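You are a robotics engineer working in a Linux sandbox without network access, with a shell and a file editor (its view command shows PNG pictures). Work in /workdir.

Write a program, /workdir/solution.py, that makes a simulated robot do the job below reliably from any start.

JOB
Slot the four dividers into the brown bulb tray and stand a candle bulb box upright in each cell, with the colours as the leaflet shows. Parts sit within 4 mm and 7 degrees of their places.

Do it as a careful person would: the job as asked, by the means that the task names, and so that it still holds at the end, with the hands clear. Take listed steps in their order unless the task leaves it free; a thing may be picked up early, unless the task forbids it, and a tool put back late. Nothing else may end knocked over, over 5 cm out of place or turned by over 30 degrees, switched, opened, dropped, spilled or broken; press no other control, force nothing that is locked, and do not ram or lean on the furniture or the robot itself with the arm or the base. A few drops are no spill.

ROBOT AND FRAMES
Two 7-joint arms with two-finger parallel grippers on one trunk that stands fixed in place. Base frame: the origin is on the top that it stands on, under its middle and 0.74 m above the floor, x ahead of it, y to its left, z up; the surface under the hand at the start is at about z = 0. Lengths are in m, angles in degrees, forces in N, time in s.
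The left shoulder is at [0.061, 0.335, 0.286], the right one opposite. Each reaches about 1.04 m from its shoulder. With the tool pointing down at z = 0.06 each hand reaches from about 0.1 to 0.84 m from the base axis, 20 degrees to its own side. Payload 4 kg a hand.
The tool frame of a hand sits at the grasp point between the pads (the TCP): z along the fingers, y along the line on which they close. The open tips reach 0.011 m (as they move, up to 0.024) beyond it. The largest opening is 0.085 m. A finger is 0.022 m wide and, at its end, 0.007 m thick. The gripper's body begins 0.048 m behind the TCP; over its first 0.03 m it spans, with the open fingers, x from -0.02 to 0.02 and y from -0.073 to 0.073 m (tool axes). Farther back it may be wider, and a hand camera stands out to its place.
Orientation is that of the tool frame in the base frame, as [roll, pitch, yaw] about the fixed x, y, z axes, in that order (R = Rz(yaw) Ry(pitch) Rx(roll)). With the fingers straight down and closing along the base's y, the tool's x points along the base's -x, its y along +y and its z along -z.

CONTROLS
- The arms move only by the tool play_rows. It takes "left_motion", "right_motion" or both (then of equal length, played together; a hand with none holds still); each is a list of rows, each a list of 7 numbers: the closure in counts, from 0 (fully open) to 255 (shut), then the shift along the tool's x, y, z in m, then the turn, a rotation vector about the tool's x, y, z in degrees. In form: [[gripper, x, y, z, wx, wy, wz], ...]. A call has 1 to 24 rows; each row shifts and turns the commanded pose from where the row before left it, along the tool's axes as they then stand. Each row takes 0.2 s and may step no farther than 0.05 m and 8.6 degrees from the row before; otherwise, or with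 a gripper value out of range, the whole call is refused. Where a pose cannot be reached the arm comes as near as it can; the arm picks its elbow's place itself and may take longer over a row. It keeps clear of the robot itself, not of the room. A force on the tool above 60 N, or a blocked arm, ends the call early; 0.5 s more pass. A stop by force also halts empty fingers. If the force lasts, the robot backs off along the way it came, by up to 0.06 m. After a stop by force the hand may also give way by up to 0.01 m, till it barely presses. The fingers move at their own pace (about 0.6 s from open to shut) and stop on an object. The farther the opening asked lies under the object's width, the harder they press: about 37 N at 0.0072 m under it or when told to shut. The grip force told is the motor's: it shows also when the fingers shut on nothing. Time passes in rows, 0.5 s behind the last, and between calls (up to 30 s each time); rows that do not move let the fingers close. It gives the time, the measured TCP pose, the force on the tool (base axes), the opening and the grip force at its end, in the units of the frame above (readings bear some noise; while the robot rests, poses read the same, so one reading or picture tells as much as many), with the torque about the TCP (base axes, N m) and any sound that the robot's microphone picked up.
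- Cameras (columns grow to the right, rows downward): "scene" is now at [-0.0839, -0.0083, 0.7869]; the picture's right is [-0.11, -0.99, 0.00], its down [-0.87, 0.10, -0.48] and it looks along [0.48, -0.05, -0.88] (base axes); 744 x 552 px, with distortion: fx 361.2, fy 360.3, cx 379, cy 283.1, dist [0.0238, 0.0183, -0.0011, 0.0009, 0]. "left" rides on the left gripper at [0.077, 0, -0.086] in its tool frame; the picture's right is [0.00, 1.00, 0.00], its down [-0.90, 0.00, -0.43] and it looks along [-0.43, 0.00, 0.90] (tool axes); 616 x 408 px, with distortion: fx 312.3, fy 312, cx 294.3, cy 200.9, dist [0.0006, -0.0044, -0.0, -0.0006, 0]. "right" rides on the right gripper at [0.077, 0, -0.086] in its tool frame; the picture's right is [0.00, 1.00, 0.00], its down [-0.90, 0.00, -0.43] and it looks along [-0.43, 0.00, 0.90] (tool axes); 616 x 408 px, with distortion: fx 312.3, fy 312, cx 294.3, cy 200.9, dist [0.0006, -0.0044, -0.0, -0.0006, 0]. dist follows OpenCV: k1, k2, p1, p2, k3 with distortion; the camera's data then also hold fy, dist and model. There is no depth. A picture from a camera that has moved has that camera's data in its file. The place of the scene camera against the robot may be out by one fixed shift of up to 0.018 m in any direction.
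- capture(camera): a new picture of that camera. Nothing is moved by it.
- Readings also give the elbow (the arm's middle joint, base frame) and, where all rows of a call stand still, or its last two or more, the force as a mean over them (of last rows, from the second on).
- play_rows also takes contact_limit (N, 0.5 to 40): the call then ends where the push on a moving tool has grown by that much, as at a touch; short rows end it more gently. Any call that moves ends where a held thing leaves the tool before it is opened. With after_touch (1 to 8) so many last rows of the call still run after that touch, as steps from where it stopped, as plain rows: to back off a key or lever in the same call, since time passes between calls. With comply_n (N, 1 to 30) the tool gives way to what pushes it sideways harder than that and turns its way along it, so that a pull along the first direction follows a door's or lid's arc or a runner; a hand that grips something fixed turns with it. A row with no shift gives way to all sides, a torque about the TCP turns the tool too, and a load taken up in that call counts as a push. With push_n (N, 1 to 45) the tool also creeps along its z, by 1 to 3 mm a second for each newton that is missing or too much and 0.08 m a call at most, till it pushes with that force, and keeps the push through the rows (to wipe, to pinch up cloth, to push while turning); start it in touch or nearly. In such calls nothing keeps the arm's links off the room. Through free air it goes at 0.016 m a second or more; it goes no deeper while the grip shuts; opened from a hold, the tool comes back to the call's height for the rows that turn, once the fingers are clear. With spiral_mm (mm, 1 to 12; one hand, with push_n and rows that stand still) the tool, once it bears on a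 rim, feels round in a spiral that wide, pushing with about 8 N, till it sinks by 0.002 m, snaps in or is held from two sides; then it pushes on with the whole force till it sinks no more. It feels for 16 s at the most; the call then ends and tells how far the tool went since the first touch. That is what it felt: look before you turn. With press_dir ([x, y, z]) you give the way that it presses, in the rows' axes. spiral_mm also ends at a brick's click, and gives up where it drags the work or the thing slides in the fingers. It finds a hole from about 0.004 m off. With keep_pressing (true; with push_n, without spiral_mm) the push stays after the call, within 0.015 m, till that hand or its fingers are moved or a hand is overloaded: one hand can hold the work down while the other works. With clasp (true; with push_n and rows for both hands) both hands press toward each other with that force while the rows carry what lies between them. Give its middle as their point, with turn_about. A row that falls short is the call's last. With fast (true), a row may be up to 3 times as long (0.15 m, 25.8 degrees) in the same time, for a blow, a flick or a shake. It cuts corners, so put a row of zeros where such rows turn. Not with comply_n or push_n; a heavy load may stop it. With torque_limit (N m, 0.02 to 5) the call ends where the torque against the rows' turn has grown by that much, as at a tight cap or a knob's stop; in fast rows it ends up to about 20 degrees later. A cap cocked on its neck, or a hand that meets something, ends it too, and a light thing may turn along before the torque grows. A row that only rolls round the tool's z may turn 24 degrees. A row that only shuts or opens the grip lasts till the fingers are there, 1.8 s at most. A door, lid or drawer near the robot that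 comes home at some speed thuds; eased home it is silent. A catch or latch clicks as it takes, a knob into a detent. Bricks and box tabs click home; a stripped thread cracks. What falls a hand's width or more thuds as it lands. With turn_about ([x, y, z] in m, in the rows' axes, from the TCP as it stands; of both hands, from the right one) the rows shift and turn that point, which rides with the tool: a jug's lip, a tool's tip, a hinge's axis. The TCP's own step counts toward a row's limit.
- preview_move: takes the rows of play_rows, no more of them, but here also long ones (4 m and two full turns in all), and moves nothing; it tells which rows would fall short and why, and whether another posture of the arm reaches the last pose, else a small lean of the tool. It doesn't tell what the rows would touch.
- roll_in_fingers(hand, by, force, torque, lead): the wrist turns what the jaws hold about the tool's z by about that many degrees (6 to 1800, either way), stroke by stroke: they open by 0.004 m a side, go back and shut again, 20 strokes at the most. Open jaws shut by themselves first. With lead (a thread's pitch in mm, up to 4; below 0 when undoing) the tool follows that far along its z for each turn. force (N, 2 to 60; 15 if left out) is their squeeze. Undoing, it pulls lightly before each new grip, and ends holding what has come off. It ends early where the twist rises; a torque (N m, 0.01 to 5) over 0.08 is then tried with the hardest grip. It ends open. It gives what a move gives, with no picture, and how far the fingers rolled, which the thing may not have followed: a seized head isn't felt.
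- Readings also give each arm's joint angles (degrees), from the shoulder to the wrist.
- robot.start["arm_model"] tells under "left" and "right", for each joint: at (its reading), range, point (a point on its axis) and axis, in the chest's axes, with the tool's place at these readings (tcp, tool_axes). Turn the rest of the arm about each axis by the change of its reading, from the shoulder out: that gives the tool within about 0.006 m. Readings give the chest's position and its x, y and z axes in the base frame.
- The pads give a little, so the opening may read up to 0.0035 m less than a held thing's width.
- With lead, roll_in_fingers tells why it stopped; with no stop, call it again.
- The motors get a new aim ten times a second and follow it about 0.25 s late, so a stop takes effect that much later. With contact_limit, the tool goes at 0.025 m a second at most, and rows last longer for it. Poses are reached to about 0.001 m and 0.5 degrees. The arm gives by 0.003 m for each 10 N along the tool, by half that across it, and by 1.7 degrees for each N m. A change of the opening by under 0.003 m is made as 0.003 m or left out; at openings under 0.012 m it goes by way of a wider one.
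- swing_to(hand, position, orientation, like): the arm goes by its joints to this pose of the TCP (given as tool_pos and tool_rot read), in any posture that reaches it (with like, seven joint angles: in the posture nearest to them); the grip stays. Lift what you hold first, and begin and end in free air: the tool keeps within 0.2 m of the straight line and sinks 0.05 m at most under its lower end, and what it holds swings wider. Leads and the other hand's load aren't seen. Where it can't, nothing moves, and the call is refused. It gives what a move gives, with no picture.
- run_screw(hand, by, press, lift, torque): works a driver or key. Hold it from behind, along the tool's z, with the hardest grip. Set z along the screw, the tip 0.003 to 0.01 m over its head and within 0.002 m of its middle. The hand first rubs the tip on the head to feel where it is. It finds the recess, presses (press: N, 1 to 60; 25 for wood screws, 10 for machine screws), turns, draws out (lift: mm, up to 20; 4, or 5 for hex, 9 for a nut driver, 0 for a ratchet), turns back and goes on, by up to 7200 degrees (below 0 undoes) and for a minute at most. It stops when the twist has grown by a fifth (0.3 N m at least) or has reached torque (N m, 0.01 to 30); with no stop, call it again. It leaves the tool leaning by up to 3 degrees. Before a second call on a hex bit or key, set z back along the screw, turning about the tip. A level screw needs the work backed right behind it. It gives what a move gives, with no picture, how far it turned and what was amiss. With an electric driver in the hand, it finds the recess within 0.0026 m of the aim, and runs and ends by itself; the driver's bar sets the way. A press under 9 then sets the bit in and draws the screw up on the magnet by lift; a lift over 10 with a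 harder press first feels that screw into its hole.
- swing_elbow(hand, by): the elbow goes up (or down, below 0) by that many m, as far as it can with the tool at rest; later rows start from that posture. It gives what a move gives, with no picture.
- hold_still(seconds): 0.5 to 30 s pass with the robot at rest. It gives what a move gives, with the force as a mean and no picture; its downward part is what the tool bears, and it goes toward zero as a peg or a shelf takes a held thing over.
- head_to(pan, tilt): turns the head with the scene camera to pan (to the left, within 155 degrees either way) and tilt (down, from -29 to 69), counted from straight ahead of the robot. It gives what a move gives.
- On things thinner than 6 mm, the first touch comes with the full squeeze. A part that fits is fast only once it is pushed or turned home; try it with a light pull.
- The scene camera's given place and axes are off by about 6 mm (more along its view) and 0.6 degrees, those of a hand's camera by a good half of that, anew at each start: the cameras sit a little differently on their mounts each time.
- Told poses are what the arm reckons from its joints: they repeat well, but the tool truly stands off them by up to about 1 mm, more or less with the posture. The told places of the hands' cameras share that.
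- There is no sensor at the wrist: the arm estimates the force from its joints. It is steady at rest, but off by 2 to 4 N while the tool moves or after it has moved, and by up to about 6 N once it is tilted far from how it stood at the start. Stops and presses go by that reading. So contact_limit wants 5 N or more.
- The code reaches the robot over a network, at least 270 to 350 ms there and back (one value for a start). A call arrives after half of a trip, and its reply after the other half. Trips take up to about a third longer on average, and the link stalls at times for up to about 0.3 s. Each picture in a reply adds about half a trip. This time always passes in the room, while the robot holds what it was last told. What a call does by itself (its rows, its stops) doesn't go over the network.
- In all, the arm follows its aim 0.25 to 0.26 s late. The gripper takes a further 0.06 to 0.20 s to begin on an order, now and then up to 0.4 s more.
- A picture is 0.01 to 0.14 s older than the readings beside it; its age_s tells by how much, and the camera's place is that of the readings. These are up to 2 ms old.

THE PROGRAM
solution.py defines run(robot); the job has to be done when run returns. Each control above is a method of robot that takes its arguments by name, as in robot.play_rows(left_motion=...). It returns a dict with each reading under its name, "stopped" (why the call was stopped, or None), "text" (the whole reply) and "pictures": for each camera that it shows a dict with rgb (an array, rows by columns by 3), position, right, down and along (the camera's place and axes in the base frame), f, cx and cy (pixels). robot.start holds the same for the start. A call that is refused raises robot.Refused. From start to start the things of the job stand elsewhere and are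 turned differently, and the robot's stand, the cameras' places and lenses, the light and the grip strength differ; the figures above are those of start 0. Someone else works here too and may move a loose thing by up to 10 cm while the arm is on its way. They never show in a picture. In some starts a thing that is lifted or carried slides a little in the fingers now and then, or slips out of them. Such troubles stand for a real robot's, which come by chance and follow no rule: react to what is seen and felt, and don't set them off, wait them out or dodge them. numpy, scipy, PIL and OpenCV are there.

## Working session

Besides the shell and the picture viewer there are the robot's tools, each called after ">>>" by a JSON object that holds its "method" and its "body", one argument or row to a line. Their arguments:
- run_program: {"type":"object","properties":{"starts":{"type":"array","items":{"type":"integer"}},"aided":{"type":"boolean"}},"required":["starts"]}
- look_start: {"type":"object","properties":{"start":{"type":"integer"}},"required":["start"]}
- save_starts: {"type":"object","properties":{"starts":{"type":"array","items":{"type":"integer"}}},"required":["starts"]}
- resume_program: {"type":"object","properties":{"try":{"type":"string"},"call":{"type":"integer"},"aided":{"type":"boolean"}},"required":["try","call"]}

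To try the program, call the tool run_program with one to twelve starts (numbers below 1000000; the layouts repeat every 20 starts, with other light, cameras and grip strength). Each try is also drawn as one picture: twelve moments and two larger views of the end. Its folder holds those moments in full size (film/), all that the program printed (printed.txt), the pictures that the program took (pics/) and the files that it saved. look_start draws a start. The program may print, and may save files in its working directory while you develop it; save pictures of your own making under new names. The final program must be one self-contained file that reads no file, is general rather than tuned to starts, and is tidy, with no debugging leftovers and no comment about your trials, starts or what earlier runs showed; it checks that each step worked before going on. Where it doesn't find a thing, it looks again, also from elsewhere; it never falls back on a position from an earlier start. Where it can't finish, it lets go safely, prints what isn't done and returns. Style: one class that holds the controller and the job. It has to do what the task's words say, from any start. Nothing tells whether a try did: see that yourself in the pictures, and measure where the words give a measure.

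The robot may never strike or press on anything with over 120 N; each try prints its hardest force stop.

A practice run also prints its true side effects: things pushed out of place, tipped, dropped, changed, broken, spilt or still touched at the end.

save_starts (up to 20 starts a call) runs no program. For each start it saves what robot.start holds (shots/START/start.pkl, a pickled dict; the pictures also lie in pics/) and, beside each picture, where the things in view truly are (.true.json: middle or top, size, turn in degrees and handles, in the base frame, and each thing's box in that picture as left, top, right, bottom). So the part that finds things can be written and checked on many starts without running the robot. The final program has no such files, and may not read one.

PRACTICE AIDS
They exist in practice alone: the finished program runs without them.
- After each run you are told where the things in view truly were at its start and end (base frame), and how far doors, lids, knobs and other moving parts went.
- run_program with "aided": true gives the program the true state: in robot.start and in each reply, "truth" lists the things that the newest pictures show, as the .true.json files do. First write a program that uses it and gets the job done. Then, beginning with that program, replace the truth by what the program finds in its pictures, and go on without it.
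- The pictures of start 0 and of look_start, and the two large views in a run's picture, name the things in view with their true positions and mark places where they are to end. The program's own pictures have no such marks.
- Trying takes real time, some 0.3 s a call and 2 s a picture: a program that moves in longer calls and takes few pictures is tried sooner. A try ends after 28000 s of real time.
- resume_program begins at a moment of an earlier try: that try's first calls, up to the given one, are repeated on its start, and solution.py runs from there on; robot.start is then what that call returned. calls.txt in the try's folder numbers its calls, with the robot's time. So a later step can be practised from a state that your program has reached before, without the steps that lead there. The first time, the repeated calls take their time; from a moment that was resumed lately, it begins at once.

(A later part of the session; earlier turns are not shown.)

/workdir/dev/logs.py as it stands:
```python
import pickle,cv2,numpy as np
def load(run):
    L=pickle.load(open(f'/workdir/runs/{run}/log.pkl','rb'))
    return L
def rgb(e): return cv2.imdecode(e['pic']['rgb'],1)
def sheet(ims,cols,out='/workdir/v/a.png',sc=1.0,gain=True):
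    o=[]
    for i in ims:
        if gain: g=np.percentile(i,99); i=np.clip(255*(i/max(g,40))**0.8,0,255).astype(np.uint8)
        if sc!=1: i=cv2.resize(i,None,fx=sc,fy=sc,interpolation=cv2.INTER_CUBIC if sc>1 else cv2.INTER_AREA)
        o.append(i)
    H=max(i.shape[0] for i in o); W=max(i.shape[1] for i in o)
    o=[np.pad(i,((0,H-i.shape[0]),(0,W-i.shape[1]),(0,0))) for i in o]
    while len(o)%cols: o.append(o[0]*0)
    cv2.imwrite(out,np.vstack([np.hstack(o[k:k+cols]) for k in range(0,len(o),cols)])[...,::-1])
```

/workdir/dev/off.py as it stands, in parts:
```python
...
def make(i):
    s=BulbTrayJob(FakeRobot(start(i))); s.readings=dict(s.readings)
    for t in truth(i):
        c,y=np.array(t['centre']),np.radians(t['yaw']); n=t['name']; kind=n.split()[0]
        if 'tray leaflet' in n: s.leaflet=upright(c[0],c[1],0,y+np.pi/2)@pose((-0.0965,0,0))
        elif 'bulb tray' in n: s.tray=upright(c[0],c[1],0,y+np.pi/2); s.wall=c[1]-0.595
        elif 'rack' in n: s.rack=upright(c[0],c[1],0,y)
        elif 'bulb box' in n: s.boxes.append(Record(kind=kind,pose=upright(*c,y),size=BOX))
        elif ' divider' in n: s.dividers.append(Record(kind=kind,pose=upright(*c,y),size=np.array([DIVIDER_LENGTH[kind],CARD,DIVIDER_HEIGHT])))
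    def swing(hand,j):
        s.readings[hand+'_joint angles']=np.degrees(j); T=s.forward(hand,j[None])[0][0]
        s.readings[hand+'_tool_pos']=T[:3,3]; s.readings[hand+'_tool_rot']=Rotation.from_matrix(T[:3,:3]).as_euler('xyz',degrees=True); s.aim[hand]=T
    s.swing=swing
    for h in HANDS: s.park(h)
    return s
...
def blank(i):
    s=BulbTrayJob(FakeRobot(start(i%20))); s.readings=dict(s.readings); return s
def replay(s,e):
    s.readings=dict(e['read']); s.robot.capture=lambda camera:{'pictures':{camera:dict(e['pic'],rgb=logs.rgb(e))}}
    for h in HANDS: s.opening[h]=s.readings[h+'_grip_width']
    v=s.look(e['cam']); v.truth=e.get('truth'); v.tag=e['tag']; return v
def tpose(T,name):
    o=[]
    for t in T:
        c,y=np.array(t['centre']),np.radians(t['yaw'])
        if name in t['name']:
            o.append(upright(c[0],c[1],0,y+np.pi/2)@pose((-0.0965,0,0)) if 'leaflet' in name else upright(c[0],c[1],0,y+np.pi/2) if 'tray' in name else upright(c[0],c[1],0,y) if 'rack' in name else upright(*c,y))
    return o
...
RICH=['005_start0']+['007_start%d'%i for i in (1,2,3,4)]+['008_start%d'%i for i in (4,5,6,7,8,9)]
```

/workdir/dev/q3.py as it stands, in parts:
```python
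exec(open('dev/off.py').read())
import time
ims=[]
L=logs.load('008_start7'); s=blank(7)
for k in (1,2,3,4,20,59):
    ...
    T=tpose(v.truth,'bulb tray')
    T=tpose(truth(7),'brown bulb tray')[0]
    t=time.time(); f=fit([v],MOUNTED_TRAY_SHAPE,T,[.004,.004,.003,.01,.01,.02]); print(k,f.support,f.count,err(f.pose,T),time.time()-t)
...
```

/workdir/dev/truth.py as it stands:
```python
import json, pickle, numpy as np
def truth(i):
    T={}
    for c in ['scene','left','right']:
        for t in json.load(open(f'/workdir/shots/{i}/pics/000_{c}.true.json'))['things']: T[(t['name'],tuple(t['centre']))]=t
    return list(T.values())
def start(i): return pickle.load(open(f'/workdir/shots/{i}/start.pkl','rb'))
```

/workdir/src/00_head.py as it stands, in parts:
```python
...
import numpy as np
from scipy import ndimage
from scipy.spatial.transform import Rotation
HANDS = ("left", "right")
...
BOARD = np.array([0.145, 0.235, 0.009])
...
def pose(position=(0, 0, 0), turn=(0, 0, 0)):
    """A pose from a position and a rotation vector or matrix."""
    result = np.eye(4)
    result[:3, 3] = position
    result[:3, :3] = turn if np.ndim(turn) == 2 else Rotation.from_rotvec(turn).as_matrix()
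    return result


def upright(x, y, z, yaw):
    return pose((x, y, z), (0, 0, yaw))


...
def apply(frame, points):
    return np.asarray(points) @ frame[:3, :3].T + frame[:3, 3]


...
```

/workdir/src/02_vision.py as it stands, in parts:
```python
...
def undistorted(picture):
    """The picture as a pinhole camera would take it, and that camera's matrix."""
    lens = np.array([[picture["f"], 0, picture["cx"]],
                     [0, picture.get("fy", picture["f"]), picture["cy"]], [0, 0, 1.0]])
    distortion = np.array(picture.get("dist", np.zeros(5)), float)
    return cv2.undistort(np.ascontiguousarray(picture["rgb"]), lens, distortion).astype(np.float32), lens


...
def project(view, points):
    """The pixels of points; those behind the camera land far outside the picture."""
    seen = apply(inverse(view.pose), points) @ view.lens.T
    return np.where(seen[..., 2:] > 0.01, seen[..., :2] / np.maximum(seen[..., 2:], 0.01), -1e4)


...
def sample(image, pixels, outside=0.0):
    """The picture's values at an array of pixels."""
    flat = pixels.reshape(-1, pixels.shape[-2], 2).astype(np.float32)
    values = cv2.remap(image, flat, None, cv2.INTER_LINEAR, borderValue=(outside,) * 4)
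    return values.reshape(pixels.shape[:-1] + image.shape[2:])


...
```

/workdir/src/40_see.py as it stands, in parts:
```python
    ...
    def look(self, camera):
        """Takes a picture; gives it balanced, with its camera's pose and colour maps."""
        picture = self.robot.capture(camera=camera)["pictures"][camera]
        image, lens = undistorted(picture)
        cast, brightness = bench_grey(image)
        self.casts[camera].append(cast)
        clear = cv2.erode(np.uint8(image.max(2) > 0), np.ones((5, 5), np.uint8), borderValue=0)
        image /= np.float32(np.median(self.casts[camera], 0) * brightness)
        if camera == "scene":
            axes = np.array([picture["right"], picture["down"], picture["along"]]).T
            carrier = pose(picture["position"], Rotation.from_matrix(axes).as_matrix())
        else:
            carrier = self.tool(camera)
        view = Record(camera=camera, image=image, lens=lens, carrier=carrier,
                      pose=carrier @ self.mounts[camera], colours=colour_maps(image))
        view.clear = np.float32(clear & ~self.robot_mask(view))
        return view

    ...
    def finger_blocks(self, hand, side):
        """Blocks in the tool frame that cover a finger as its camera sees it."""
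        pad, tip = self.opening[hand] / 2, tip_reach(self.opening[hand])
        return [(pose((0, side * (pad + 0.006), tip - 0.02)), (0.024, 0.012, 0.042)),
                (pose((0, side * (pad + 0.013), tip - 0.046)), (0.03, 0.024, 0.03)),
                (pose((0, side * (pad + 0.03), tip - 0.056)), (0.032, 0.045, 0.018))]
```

View /workdir/v/a.png

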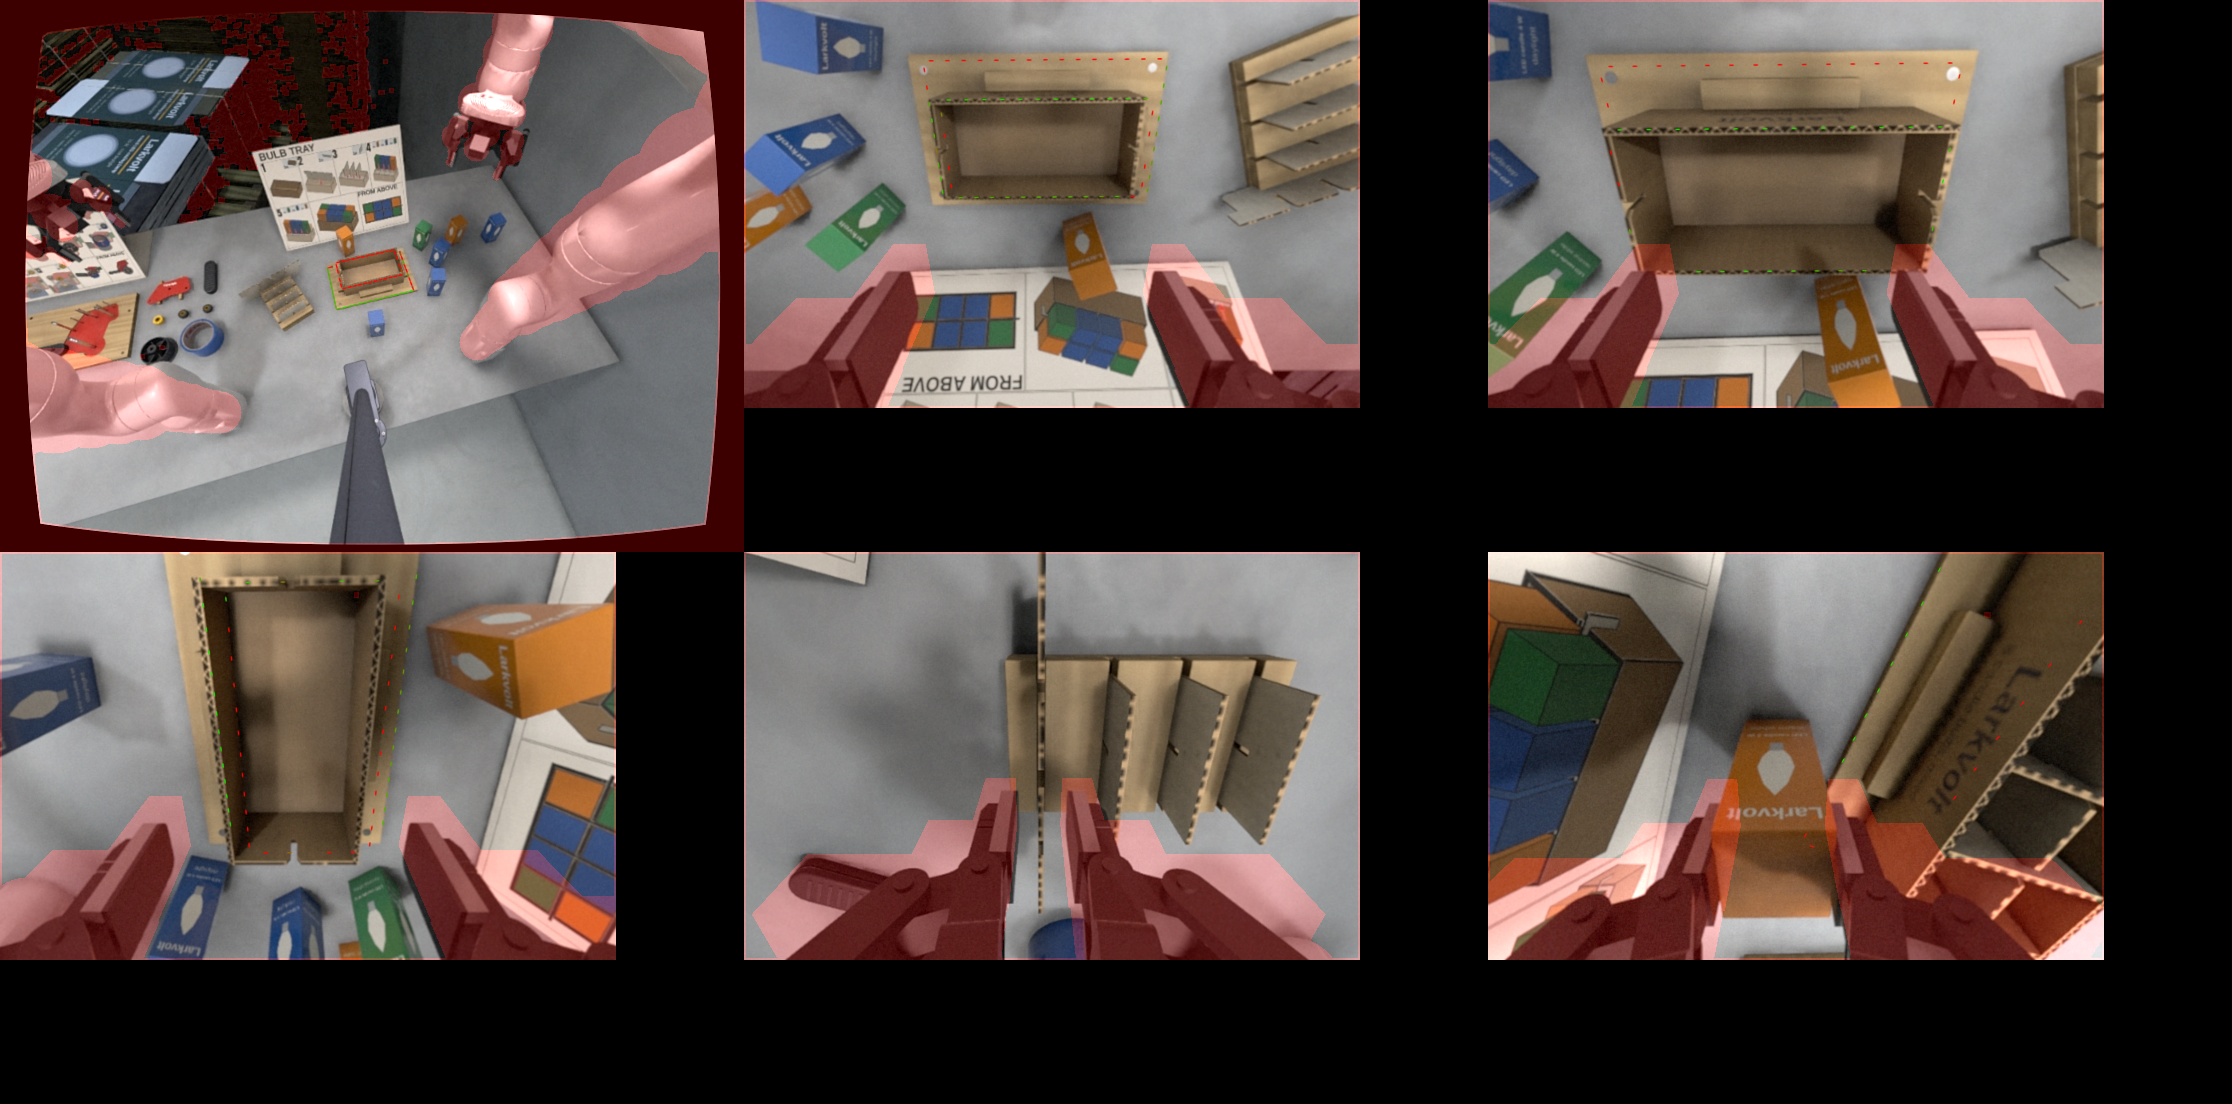

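```bash
cd /workdir && cat > dev/q4.py <<'E'
exec(open('dev/off.py').read())
def plane(v,F,w,h,res):
    u,vv=np.meshgrid(np.arange(-w/2,w/2,res),np.arange(h/2,-h/2,-res))
    im=sample(v.image,project(v,apply(F,np.dstack([u,vv,0*u]))))
    im=np.clip(im,0,None)**0.8*150; im=np.clip(im,0,255).astype(np.uint8)
    for g in np.arange(-0.3,0.3,0.01):
        c=(255,0,0) if round(g*100)%5==0 else (255,255,0)
        x=int(round((g+w/2)/res)); y=int(round((h/2-g)/res))
        if 0<=x<im.shape[1]: im[::12,x]=c
        if 0<=y<im.shape[0]: im[y,::12]=c
    return im
L=logs.load('008_start7'); s=blank(7)
T=tpose(truth(7),'brown bulb tray')[0]
Lf=tpose(truth(7),'tray leaflet')[0]
ims=[plane(replay(s,L[2]),T@upright(0,0,0.009,np.pi/2),0.3,0.2,0.0004),plane(replay(s,L[9]),T@upright(0,0,0.009,np.pi/2),0.3,0.2,0.0004)]
logs.sheet(ims,2,gain=False)
# leaflet lean from several views
for lean in (24,27,30,33):
    F=Lf@pose(turn=(0,np.radians(lean),0))@pose((0,0,0.15),np.array([[0,0,-1],[-1,0,0],[0,1,0.]]))
    ims=[plane(replay(s,L[k]),F,0.48,0.36,0.001) for k in (1,8,9)]
    logs.sheet(ims,3,out='v/l%d.png'%lean,gain=False)
cv2.imwrite('v/b.png',np.vstack([cv2.imread('v/l%d.png'%l) for l in (24,27,30)]))
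E
python3 dev/q4.py
```

```text
(no output)
```

View /workdir/v/a.png

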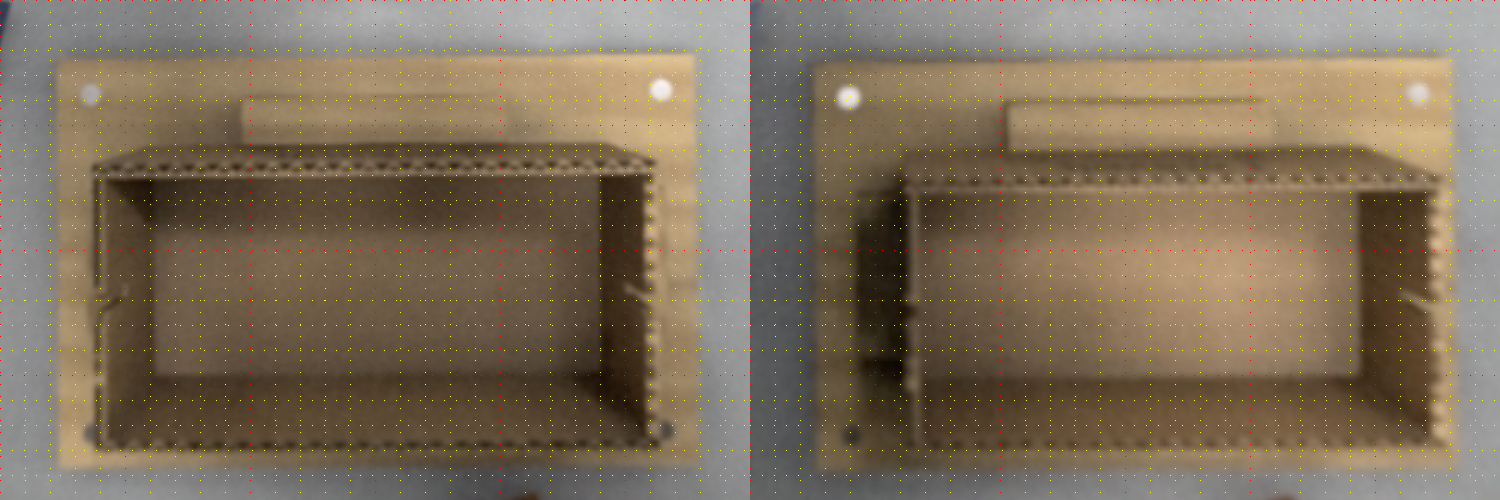

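View /workdir/v/b.png

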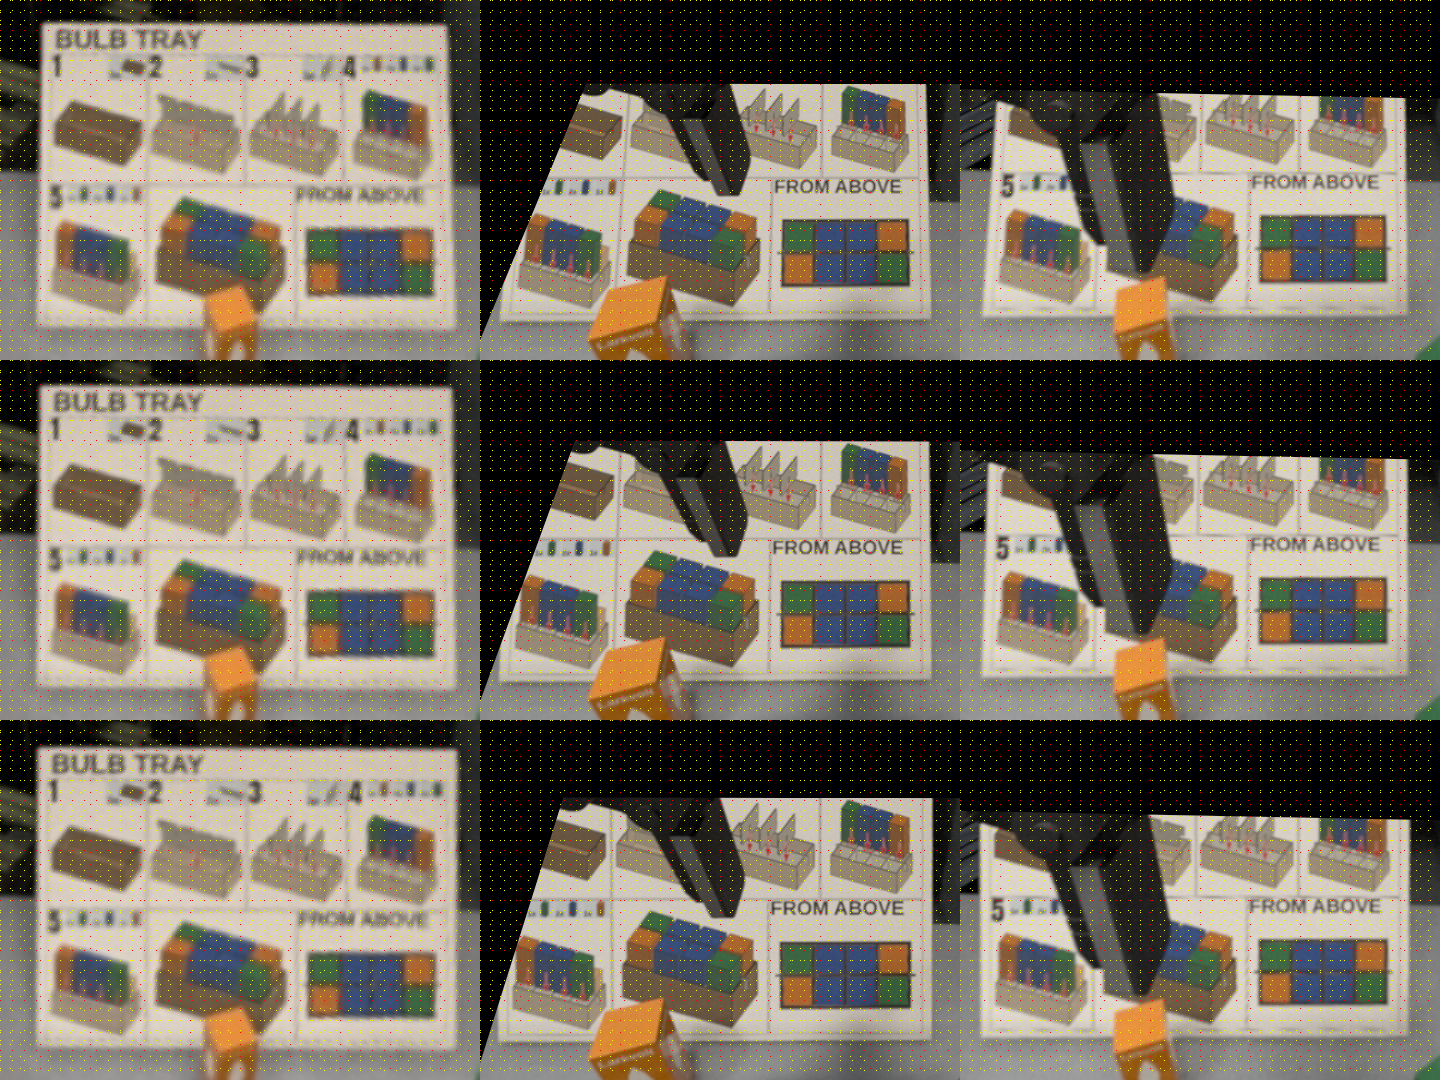

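```bash
cd /workdir && sed -i 's/^BOARD = .*/BOARD = np.array([0.163, 0.254, 0.009])/; s/^LEAFLET_LEAN = .*/LEAFLET_LEAN = np.radians(28)/; s/^from scipy import ndimage/from scipy import ndimage, optimize/' src/00_head.py && python3 - <<'E'
s=open('/workdir/src/40_see.py').read()
a=s.index('        return [(pose((0, side * (pad + 0.006)')
s=s[:a]+'''        return [(pose((0, side * (pad + 0.005), tip - 0.022)), (0.024, 0.01, 0.042)),
                (pose((0, side * (pad + 0.012), tip - 0.046)), (0.022, 0.02, 0.03)),
                (pose((0, side * (pad + 0.028), tip - 0.058)), (0.03, 0.045, 0.014))]

'''
s=s.replace("np.uint8(image.max(2) > 0)","np.uint8(undistorted(dict(picture, rgb=picture[\"rgb\"] | 255))[0][..., 0] > 250)")
open('/workdir/src/40_see.py','w').write(s)
E
cat > dev/q5.py <<'E'
exec(open('dev/off.py').read())
import pickle
D=[]
for r in RICH:
    L=logs.load(r); i=int(r.split('start')[1]); s=blank(i); T=tpose(truth(i),'brown bulb tray')[0]
    for h in HANDS:
        V=[replay(s,e) for e in L if e['tag']=='cal' and e['cam']==h]
        F=[fit([v],MOUNTED_TRAY_SHAPE,T,[.004,.004,.004,.01,.01,.012]) for v in V]
        print(r,h,[(round(float(f.support),2),f.count) for f in F])
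        obs=[]
        for f,v in zip(F,V):
            for p in f.parts: obs.append(Record(carrier=v.carrier,lens=v.lens,points=p.points,pixels=p.pixels,normals=p.normals,weights=p.weights,index=p.index))
        D.append((r,h,T,obs))
pickle.dump(D,open('v/cal.pkl','wb'))
E
python3 dev/q5.py
cat > dev/q6.py <<'E'
exec(open('dev/off.py').read())
import pickle
D=pickle.load(open('v/cal.pkl','rb'))
out=[]
for r,h,T,obs in D:
    def res(x):
        M=CAMERA_MOUNT@pose(x[:3],x[3:6]); o=[]
        for p in obs:
            P=p.points.copy(); b=P[:,2]<0.03
            P[b]=apply(upright(x[9],x[10],0,x[11]),P[b]*[1+x[12]/BOARD[0],1+x[13]/BOARD[1],1]); P[~b]=P[~b]*[1+x[14]/0.088,1+x[15]/0.176,1]
            v=Record(pose=p.carrier@M,lens=p.lens)
            o.append(np.sum((project(v,apply(T@upright(x[6],x[7],0,x[8]),P))-p.pixels)*p.normals,1)*np.sqrt(p.weights))
        return np.concatenate(o+[x[:6]/np.array([.004]*3+[.007]*3)])
    z=optimize.least_squares(res,np.zeros(16),loss='soft_l1',f_scale=0.7,x_scale=0.001)
    y=z.x*np.array([1e3]*3+[57.3]*3+[1e3,1e3,57.3]*2+[1e3]*4); out.append(y); print(r,h[0],y,np.std(z.fun).round(2))
print(np.median(out,0)); print(np.std(out,0))
E
python3 dev/q6.py
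```

```text
005_start0 left [(0.57, 88), (0.6, 65), (0.55, 64), (0.58, 65), (0.54, 64), (0.57, 48)]
005_start0 right [(0.58, 88), (0.53, 65), (0.55, 64), (0.56, 63), (0.54, 64), (0.58, 48)]
007_start1 left [(0.58, 88), (0.54, 65), (0.55, 64), (0.63, 64), (0.55, 64), (0.59, 48)]
007_start1 right [(0.6, 88), (0.58, 67), (0.55, 64), (0.62, 66), (0.48, 64), (0.6, 46)]
007_start2 left [(0.54, 88), (0.59, 64), (0.53, 64), (0.59, 65), (0.53, 64)]
007_start2 right [(0.56, 88), (0.59, 67), (0.53, 64), (0.61, 67), (0.53, 64), (0.55, 46)]
007_start3 left [(0.53, 88), (0.54, 65), (0.51, 64), (0.56, 64), (0.5, 64)]
007_start3 right [(0.56, 88), (0.59, 69), (0.55, 64), (0.56, 67), (0.53, 64), (0.57, 46)]
007_start4 left [(0.59, 88), (0.61, 65), (0.57, 64), (0.62, 65), (0.54, 64), (0.58, 46)]
007_start4 right [(0.55, 88), (0.55, 65), (0.54, 64), (0.56, 65), (0.54, 64), (0.57, 48)]
008_start4 left [(0.6, 88), (0.61, 65), (0.57, 64), (0.62, 65), (0.54, 64), (0.58, 46)]
008_start4 right [(0.56, 88), (0.55, 65), (0.54, 64), (0.55, 65), (0.53, 64), (0.58, 48)]
008_start5 left [(0.6, 88), (0.53, 65), (0.56, 64), (0.59, 65), (0.57, 64), (0.61, 48)]
008_start5 right [(0.59, 88), (0.64, 64), (0.51, 64), (0.6, 64), (0.55, 64), (0.58, 48)]
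008_start6 left [(0.57, 88), (0.59, 65), (0.55, 64), (0.63, 65), (0.54, 64), (0.55, 46)]
008_start6 right [(0.6, 88), (0.61, 65), (0.57, 64), (0.62, 65), (0.57, 64), (0.61, 48)]
008_start7 left [(0.57, 88), (0.6, 64), (0.55, 64), (0.6, 65), (0.55, 64)]
008_start7 right [(0.53, 88), (0.6, 63), (0.52, 64), (0.57, 63), (0.52, 64), (0.54, 48)]
008_start8 left [(0.55, 88), (0.46, 65), (0.53, 64), (0.57, 64), (0.51, 64), (0.53, 46)]
008_start8 right [(0.57, 88), (0.55, 66), (0.52, 64), (0.55, 66), (0.5, 64), (0.55, 48)]
008_start9 left [(0.6, 88), (0.62, 63), (0.57, 64), (0.64, 64), (0.57, 64), (0.6, 47)]
008_start9 right [(0.58, 88), (0.53, 64), (0.54, 64), (0.59, 64), (0.55, 64), (0.58, 48)]
005_start0 l [ 1.44  0.73 -6.59 -0.09 -0.    0.12 -0.67 -0.45 -0.29  0.93  0.71  0.02 -3.88 -5.27 -0.28 -1.27] 0.27
005_start0 r [ 0.14  2.    0.88  0.5  -0.11 -0.1  -0.86 -1.13  0.12  0.77  0.31  0.   -3.75 -5.12 -0.12 -1.22] 0.58
007_start1 l [-2.87  0.17 -0.05  0.28  0.45 -0.2  -0.83  0.28  0.13  0.85  0.69  0.04 -2.67 -4.33  0.46 -0.3 ] 0.78
007_start1 r [-0.3   3.01  3.57 -0.49 -0.03  0.04 -0.73 -0.31 -0.5   0.78  0.4   0.03 -4.12 -5.36 -0.45 -1.82] 0.58
007_start2 l [ 0.52 -1.1  -0.55 -0.07  0.39  0.1  -0.75 -0.6  -0.23  0.95  0.37  0.07 -3.53 -4.66 -0.16 -1.33] 0.21
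007_start2 r [ 1.89  4.2   0.22 -0.06  0.04  0.07 -0.9  -0.62 -0.07  0.84  0.44  0.01 -3.48 -4.84 -0.19 -1.26] 0.29
007_start3 l [ 0.76 -1.03  4.31 -0.5   0.44  0.1  -1.04 -1.57 -0.04  0.92  0.16  0.03 -4.53 -6.11 -0.77 -2.66] 0.3
007_start3 r [ 1.71  2.88  0.59 -0.32 -0.33  0.1  -1.4   0.16 -0.21  0.77  0.41  0.   -3.86 -5.33 -0.37 -2.07] 0.25
007_start4 l [-2.19  0.21  4.98 -0.22 -0.07 -0.11 -0.87 -0.58  0.08  0.86  0.7   0.02 -3.66 -4.95 -0.18 -1.2 ] 0.26
007_start4 r [ 3.15 -1.54 -1.15 -0.27  0.21 -0.28 -0.3  -1.05 -0.03  0.87  0.53  0.03 -3.91 -5.25 -0.31 -1.34] 0.27
008_start4 l [-1.39  1.11  4.92 -0.01 -0.2   0.03 -1.05 -0.41 -0.16  0.87  0.47  0.   -3.43 -4.9  -0.04 -1.51] 0.25
008_start4 r [ 3.08 -1.42 -0.66 -0.23  0.2  -0.26 -0.36 -1.04 -0.07  0.83  0.34  0.01 -4.32 -5.82 -0.64 -2.1 ] 0.26
008_start5 l [-1.34  1.92 -4.27  0.17  0.31  0.11 -0.86 -0.75  0.34  0.92  1.34  0.01 -3.76 -5.25  0.01 -0.92] 0.54
008_start5 r [-0.99 -1.97 13.38  0.17  0.09  0.08 -0.95  0.3  -0.16  0.85  0.11  0.04 -4.51 -5.73 -0.63 -3.4 ] 0.39
008_start6 l [ 0.76  1.97  2.46 -0.17  0.03 -0.29 -0.77 -0.78  0.    0.9   0.06  0.01 -3.54 -4.57 -0.25 -1.61] 0.34
008_start6 r [-3.95  0.04 -1.2   0.07 -0.37  0.6  -0.65 -0.07 -0.69  0.76  0.41  0.01 -3.57 -4.51 -0.06 -1.05] 0.36
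008_start7 l [-1.61  0.17  1.33  0.4   0.11  0.07 -0.72 -0.07 -0.37  0.84  0.84  0.02 -3.86 -5.51 -0.4  -1.82] 0.25
008_start7 r [ 4.53 -4.22  6.87  0.18 -0.71  0.58 -0.4   0.56 -0.4   0.95  0.86 -0.01 -3.22 -3.96  0.14 -0.89] 0.33
008_start8 l [ 2.2   2.1   4.07  0.16 -0.55 -0.24 -0.9  -0.51 -0.24  1.    0.46 -0.01 -3.44 -5.05 -0.16 -1.41] 0.26
008_start8 r [-2.32  0.91  5.97 -0.09 -0.13 -0.54 -1.15 -0.66  0.3   1.    0.6  -0.03 -3.63 -5.13 -0.12 -1.03] 0.67
008_start9 l [ 0.22  1.27  3.09  0.18  0.1  -0.2  -0.89 -0.75 -0.19  0.78  0.45  0.02 -4.03 -5.23 -0.44 -1.7 ] 0.26
008_start9 r [ 0.62  0.22  6.21  0.31  0.04  0.03 -0.42 -1.39  0.05  0.86  0.5  -0.   -4.04 -5.43 -0.39 -1.67] 0.23
[ 0.37  0.48  1.9  -0.03  0.03  0.04 -0.84 -0.59 -0.11  0.86  0.45  0.01 -3.76 -5.18 -0.22 -1.37]
[2.09 1.88 4.13 0.27 0.29 0.26 0.26 0.54 0.24 0.07 0.27 0.02 0.41 0.49 0.27 0.63]
```

```bash
cd /workdir && cat > dev/q7.py <<'E'
exec(open('dev/off.py').read())
import pickle
D=pickle.load(open('v/cal.pkl','rb'))
def cal(T,obs,useT=True):
    def res(x):
        M=CAMERA_MOUNT@pose(x[:3],x[3:6]); o=[]
        for p in obs:
            P=p.points.copy(); b=P[:,2]<0.03
            P[b]=apply(upright(x[9],x[10],0,x[11]),P[b]*[0.1595/BOARD[0],0.2495/BOARD[1],1]); P[~b]=apply(upright(x[6],x[7],0,x[8]),P[~b]*[1+x[12]/0.088,1+x[13]/0.176,1])
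            v=Record(pose=p.carrier@M,lens=p.lens)
            o.append(np.sum((project(v,apply(T,P))-p.pixels)*p.normals,1)*np.sqrt(p.weights))
        return np.concatenate(o+[x[:6]/np.array([.004]*3+[.007]*3)])
    z=optimize.least_squares(res,np.zeros(14),loss='soft_l1',f_scale=0.7,x_scale=0.001); return z.x
def plane(v,F,w,h,res):
    u,vv=np.meshgrid(np.arange(-w/2,w/2,res),np.arange(h/2,-h/2,-res))
    im=cv2.remap(v.image,project(v,apply(F,np.dstack([u,vv,0*u]))).astype(np.float32),None,cv2.INTER_CUBIC)
    im=np.clip(im,0,None)**0.8*190; im=np.clip(im,0,255).astype(np.uint8)
    for g in (-0.0015,0.0015):
        y=int(round((h/2-g)/res)); im[y,::6]=(0,255,255)
    return im
ims=[]
for r,h,T,obs in D:
    if (r,h) not in (('008_start7','left'),('007_start2','left')): continue
    x=cal(T,obs); print(x*np.array([1e3]*3+[57.3]*3+[1e3,1e3,57.3]*2+[1e3]*2))
    L=logs.load(r); s=blank(int(r[-1])); s.mounts[h]=CAMERA_MOUNT@pose(x[:3],x[3:6])
    V=[replay(s,e) for e in L if e['tag']=='cal' and e['cam']==h]
    TT=T@upright(0,0,0,x[8])
    for k in (1,2,3,4):
        ims+=[plane(V[k],TT@upright(a,b,0.071,c),0.05,0.012,0.00011) for a,b,c in ((0.044,0.03,np.pi/2),(-0.044,0.03,np.pi/2),(0.022,0.088,0),(0.022,-0.088,0))]
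logs.sheet(ims,4,gain=False)
E
python3 dev/q7.py
```

```text
[ 0.52 -1.12 -0.66 -0.08  0.39  0.1  -0.75 -0.6  -0.23  0.21 -0.23 -0.16 -0.12 -1.25]
[-1.63  0.05  0.49  0.34  0.11  0.07 -0.71 -0.07 -0.37  0.17  0.78 -0.35 -0.03 -1.09]
```

View /workdir/v/a.png

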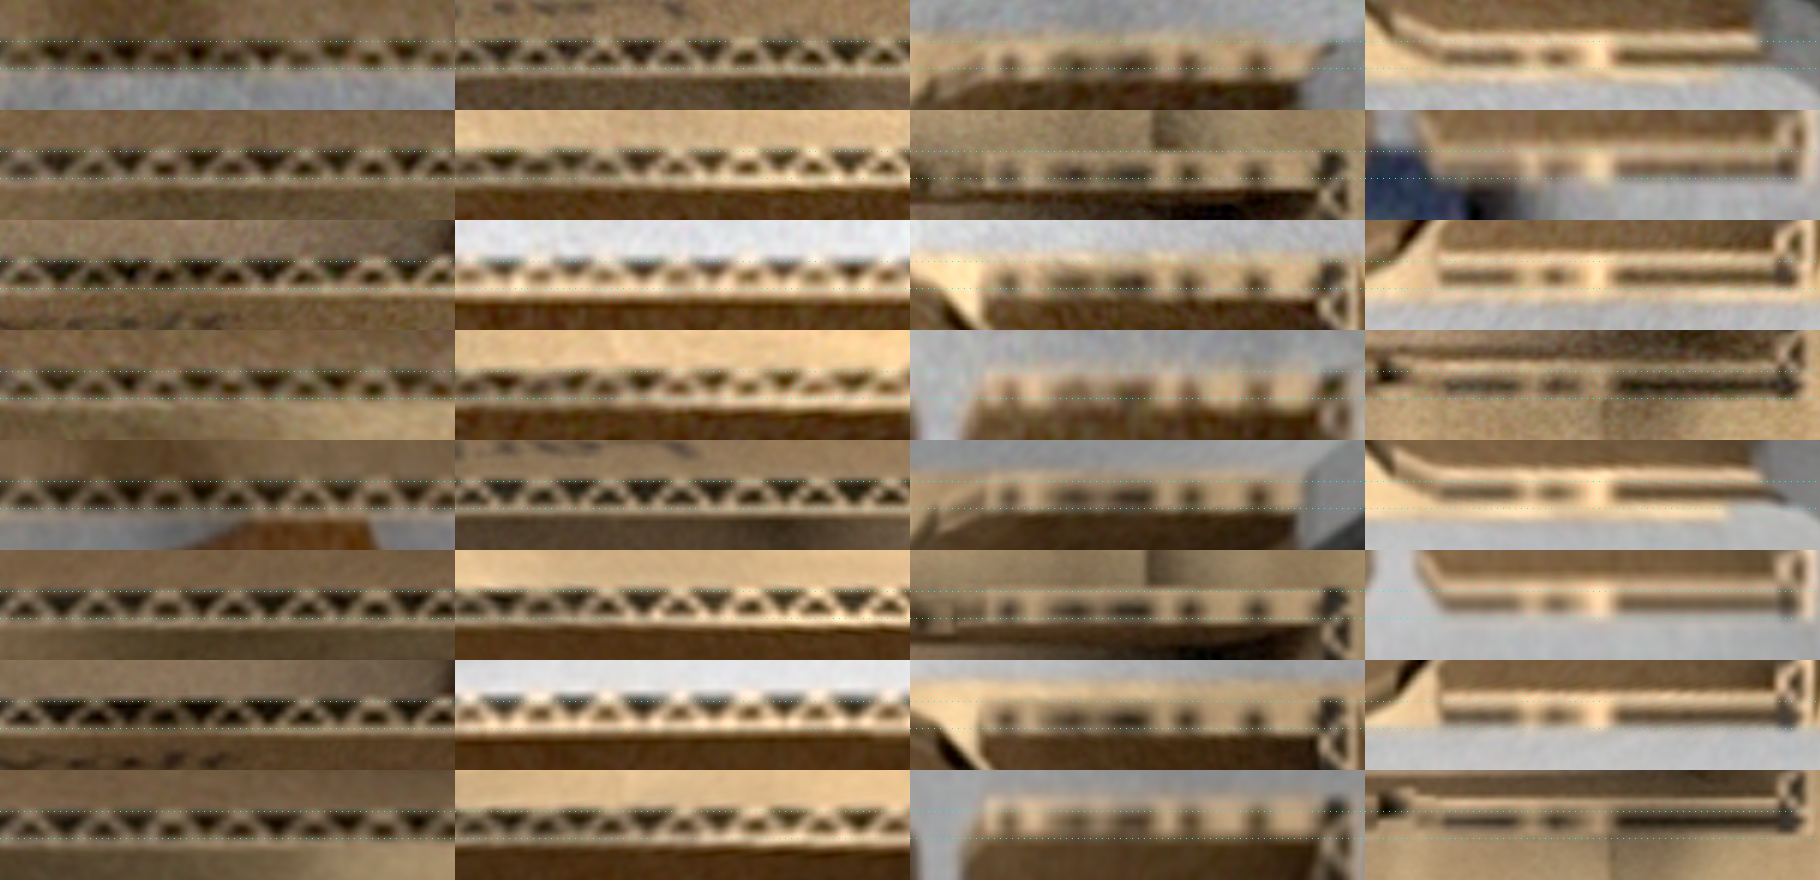

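```bash
cd /workdir && sed -i 's/^BOARD = .*/BOARD = np.array([0.1595, 0.2495, 0.009])/' src/00_head.py && python3 dev/q5.py >/dev/null && cat > dev/q8.py <<'E'
exec(open('dev/off.py').read())
import pickle
D=pickle.load(open('v/cal.pkl','rb'))
def cal(T,obs):
    def res(x):
        M=CAMERA_MOUNT@pose(x[:3],x[3:6]); o=[]
        for p in obs:
            P=p.points.copy(); b=P[:,2]<0.03
            P[~b]=apply(upright(x[9],x[10],0,x[11]),P[~b]*[1,1+x[12]/0.176,1])
            v=Record(pose=p.carrier@M,lens=p.lens)
            o.append(np.sum((project(v,apply(T@upright(x[6],x[7],0,x[8]),P))-p.pixels)*p.normals,1)*np.sqrt(p.weights))
        return np.concatenate(o+[x[:6]/np.array([.004]*3+[.007]*3)])
    z=optimize.least_squares(res,np.zeros(13),loss='cauchy',f_scale=0.7,x_scale=0.001); return z.x,np.std(z.fun)
M={}
for r,h,T,obs in D:
    x,sd=cal(T,obs); print(r,h[0],x*np.array([1e3]*3+[57.3]*3+[1e3,1e3,57.3]*2+[1e3]),sd.round(2)); M[r,h]=CAMERA_MOUNT@pose(x[:3],x[3:6])
pickle.dump(M,open('v/mounts.pkl','wb'))
E
python3 dev/q8.py
cat >> dev/off.py <<'E'
def calibrated(r):
    import pickle
    M=pickle.load(open('/workdir/v/mounts.pkl','rb')); s=blank(int(r.split('start')[1]))
    for h in HANDS: s.mounts[h]=M[r,h]
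    return s,logs.load(r)
def strip(v,F,w,h,res,marks=(-0.0015,0.0015)):
    u,vv=np.meshgrid(np.arange(-w/2,w/2,res),np.arange(h/2,-h/2,-res))
    im=cv2.remap(v.image,project(v,apply(F,np.dstack([u,vv,0*u]))).astype(np.float32),None,cv2.INTER_CUBIC)
    im=np.clip(im,0,None)**0.8*190; im=np.clip(im,0,255).astype(np.uint8)
    for g in marks:
        y=int(round((h/2-g)/res)); im[y,::6]=(0,255,255)
    return im
E
cat > dev/q9.py <<'E'
exec(open('dev/off.py').read())
ims=[]
for r in ('008_start7','007_start2','008_start5'):
    s,L=calibrated(r); T=tpose(truth(int(r[-1])),'brown bulb tray')[0]
    for e in [e for e in L if e['tag']=='after short'][-1:]+[e for e in L if e['tag']=='dividers'][:1]:
        v=replay(s,e)
        ims+=[strip(v,T@upright(a,b,0.071,c),0.09,0.014,0.0002) for a,b,c in ((0,0.0,np.pi/2),(0,-0.044,0),(0,0,0),(0,0.044,0))]
    e=[e for e in L if e['tag']=='near long'][0]; v=replay(s,e)
    ims+=[strip(v,P@pose((0,0,0.029)),0.09,0.014,0.0002) for P in tpose(truth(int(r[-1])),' divider')]
logs.sheet(ims,4,gain=False)
E
python3 dev/q9.py
```

```text
005_start0 l [ 1.43  0.65 -7.24 -0.12  0.01  0.08  0.26  0.25 -0.23 -0.94 -0.66 -0.04 -0.84] 0.21
005_start0 r [ 0.17  1.98  0.54  0.49 -0.12 -0.11 -0.1  -1.    0.1  -0.76 -0.17  0.   -0.89] 0.2
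007_start1 l [-2.56  0.23  1.    0.32  0.35 -0.17  0.01  1.02  0.1  -0.81 -0.69 -0.05 -1.1 ] 0.28
007_start1 r [-0.38  2.84  2.57 -0.56  0.01 -0.02  0.05  0.12 -0.4  -0.81 -0.6  -0.03 -0.66] 0.26
007_start2 l [ 0.43 -1.26 -0.73 -0.11  0.42  0.05  0.23 -0.23 -0.12 -0.98 -0.44 -0.07 -1.05] 0.2
007_start2 r [ 1.93  4.06 -0.06 -0.11  0.03  0.08  0.01 -0.19 -0.06 -0.92 -0.43 -0.02 -1.02] 0.2
007_start3 l [ 0.89 -1.36  2.64 -0.63  0.42  0.03 -0.05 -1.43  0.04 -0.98 -0.3  -0.02 -0.85] 0.47
007_start3 r [ 1.77  2.84 -0.17 -0.36 -0.35  0.13 -0.61  0.58 -0.23 -0.77 -0.73 -0.02 -0.93] 0.21
007_start4 l [-2.05  0.08  4.75 -0.26 -0.11 -0.09 -0.01 -0.01  0.07 -0.91 -0.62 -0.05 -0.89] 0.26
007_start4 r [ 3.29 -1.59 -1.92 -0.3   0.17 -0.26  0.58 -0.53 -0.04 -0.88 -0.51 -0.03 -0.75] 0.24
008_start4 l [-1.33  1.12  4.81 -0.01 -0.22  0.03 -0.17  0.03 -0.15 -0.87 -0.59 -0.01 -1.12] 0.24
008_start4 r [ 3.19 -1.66 -2.12 -0.33  0.18 -0.28  0.49 -0.7  -0.04 -0.87 -0.39 -0.02 -0.82] 0.25
008_start5 l [-0.35  2.02 -4.52  0.19  0.02  0.2   0.   -0.13  0.16 -0.87 -0.65 -0.03 -0.83] 0.2
008_start5 r [-0.98 -2.18 11.83  0.07  0.1   0.06 -0.08  0.33 -0.08 -0.87 -0.44 -0.02 -0.86] 0.39
008_start6 l [ 0.59  1.85  2.08 -0.22  0.08 -0.29  0.18 -0.62  0.05 -0.93 -0.19 -0.02 -1.12] 0.2
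008_start6 r [-4.13  0.03 -1.31  0.06 -0.31  0.56  0.1   0.43 -0.6  -0.76 -0.51 -0.03 -0.96] 0.26
008_start7 l [-1.54 -0.06  0.55  0.31  0.09  0.05  0.2   0.71 -0.32 -0.94 -0.81 -0.02 -1.11] 0.24
008_start7 r [ 4.8  -4.17  7.13  0.18 -0.79  0.65  0.58  1.3  -0.49 -0.95 -0.66 -0.02 -0.99] 0.3
008_start8 l [ 2.18  1.94  3.86  0.1  -0.54 -0.28  0.12 -0.1  -0.2  -1.   -0.42 -0.02 -1.21] 0.26
008_start8 r [-2.43  0.89  5.53 -0.12 -0.08 -0.59 -0.15 -0.1   0.32 -0.94 -0.5   0.03 -0.82] 0.23
008_start9 l [-0.    1.05  2.18  0.11  0.17 -0.26 -0.1  -0.19 -0.08 -0.81 -0.59 -0.05 -0.79] 0.23
008_start9 r [ 0.59  0.15  5.31  0.27  0.05  0.04  0.44 -0.83  0.04 -0.87 -0.55  0.02 -0.88] 0.25
```

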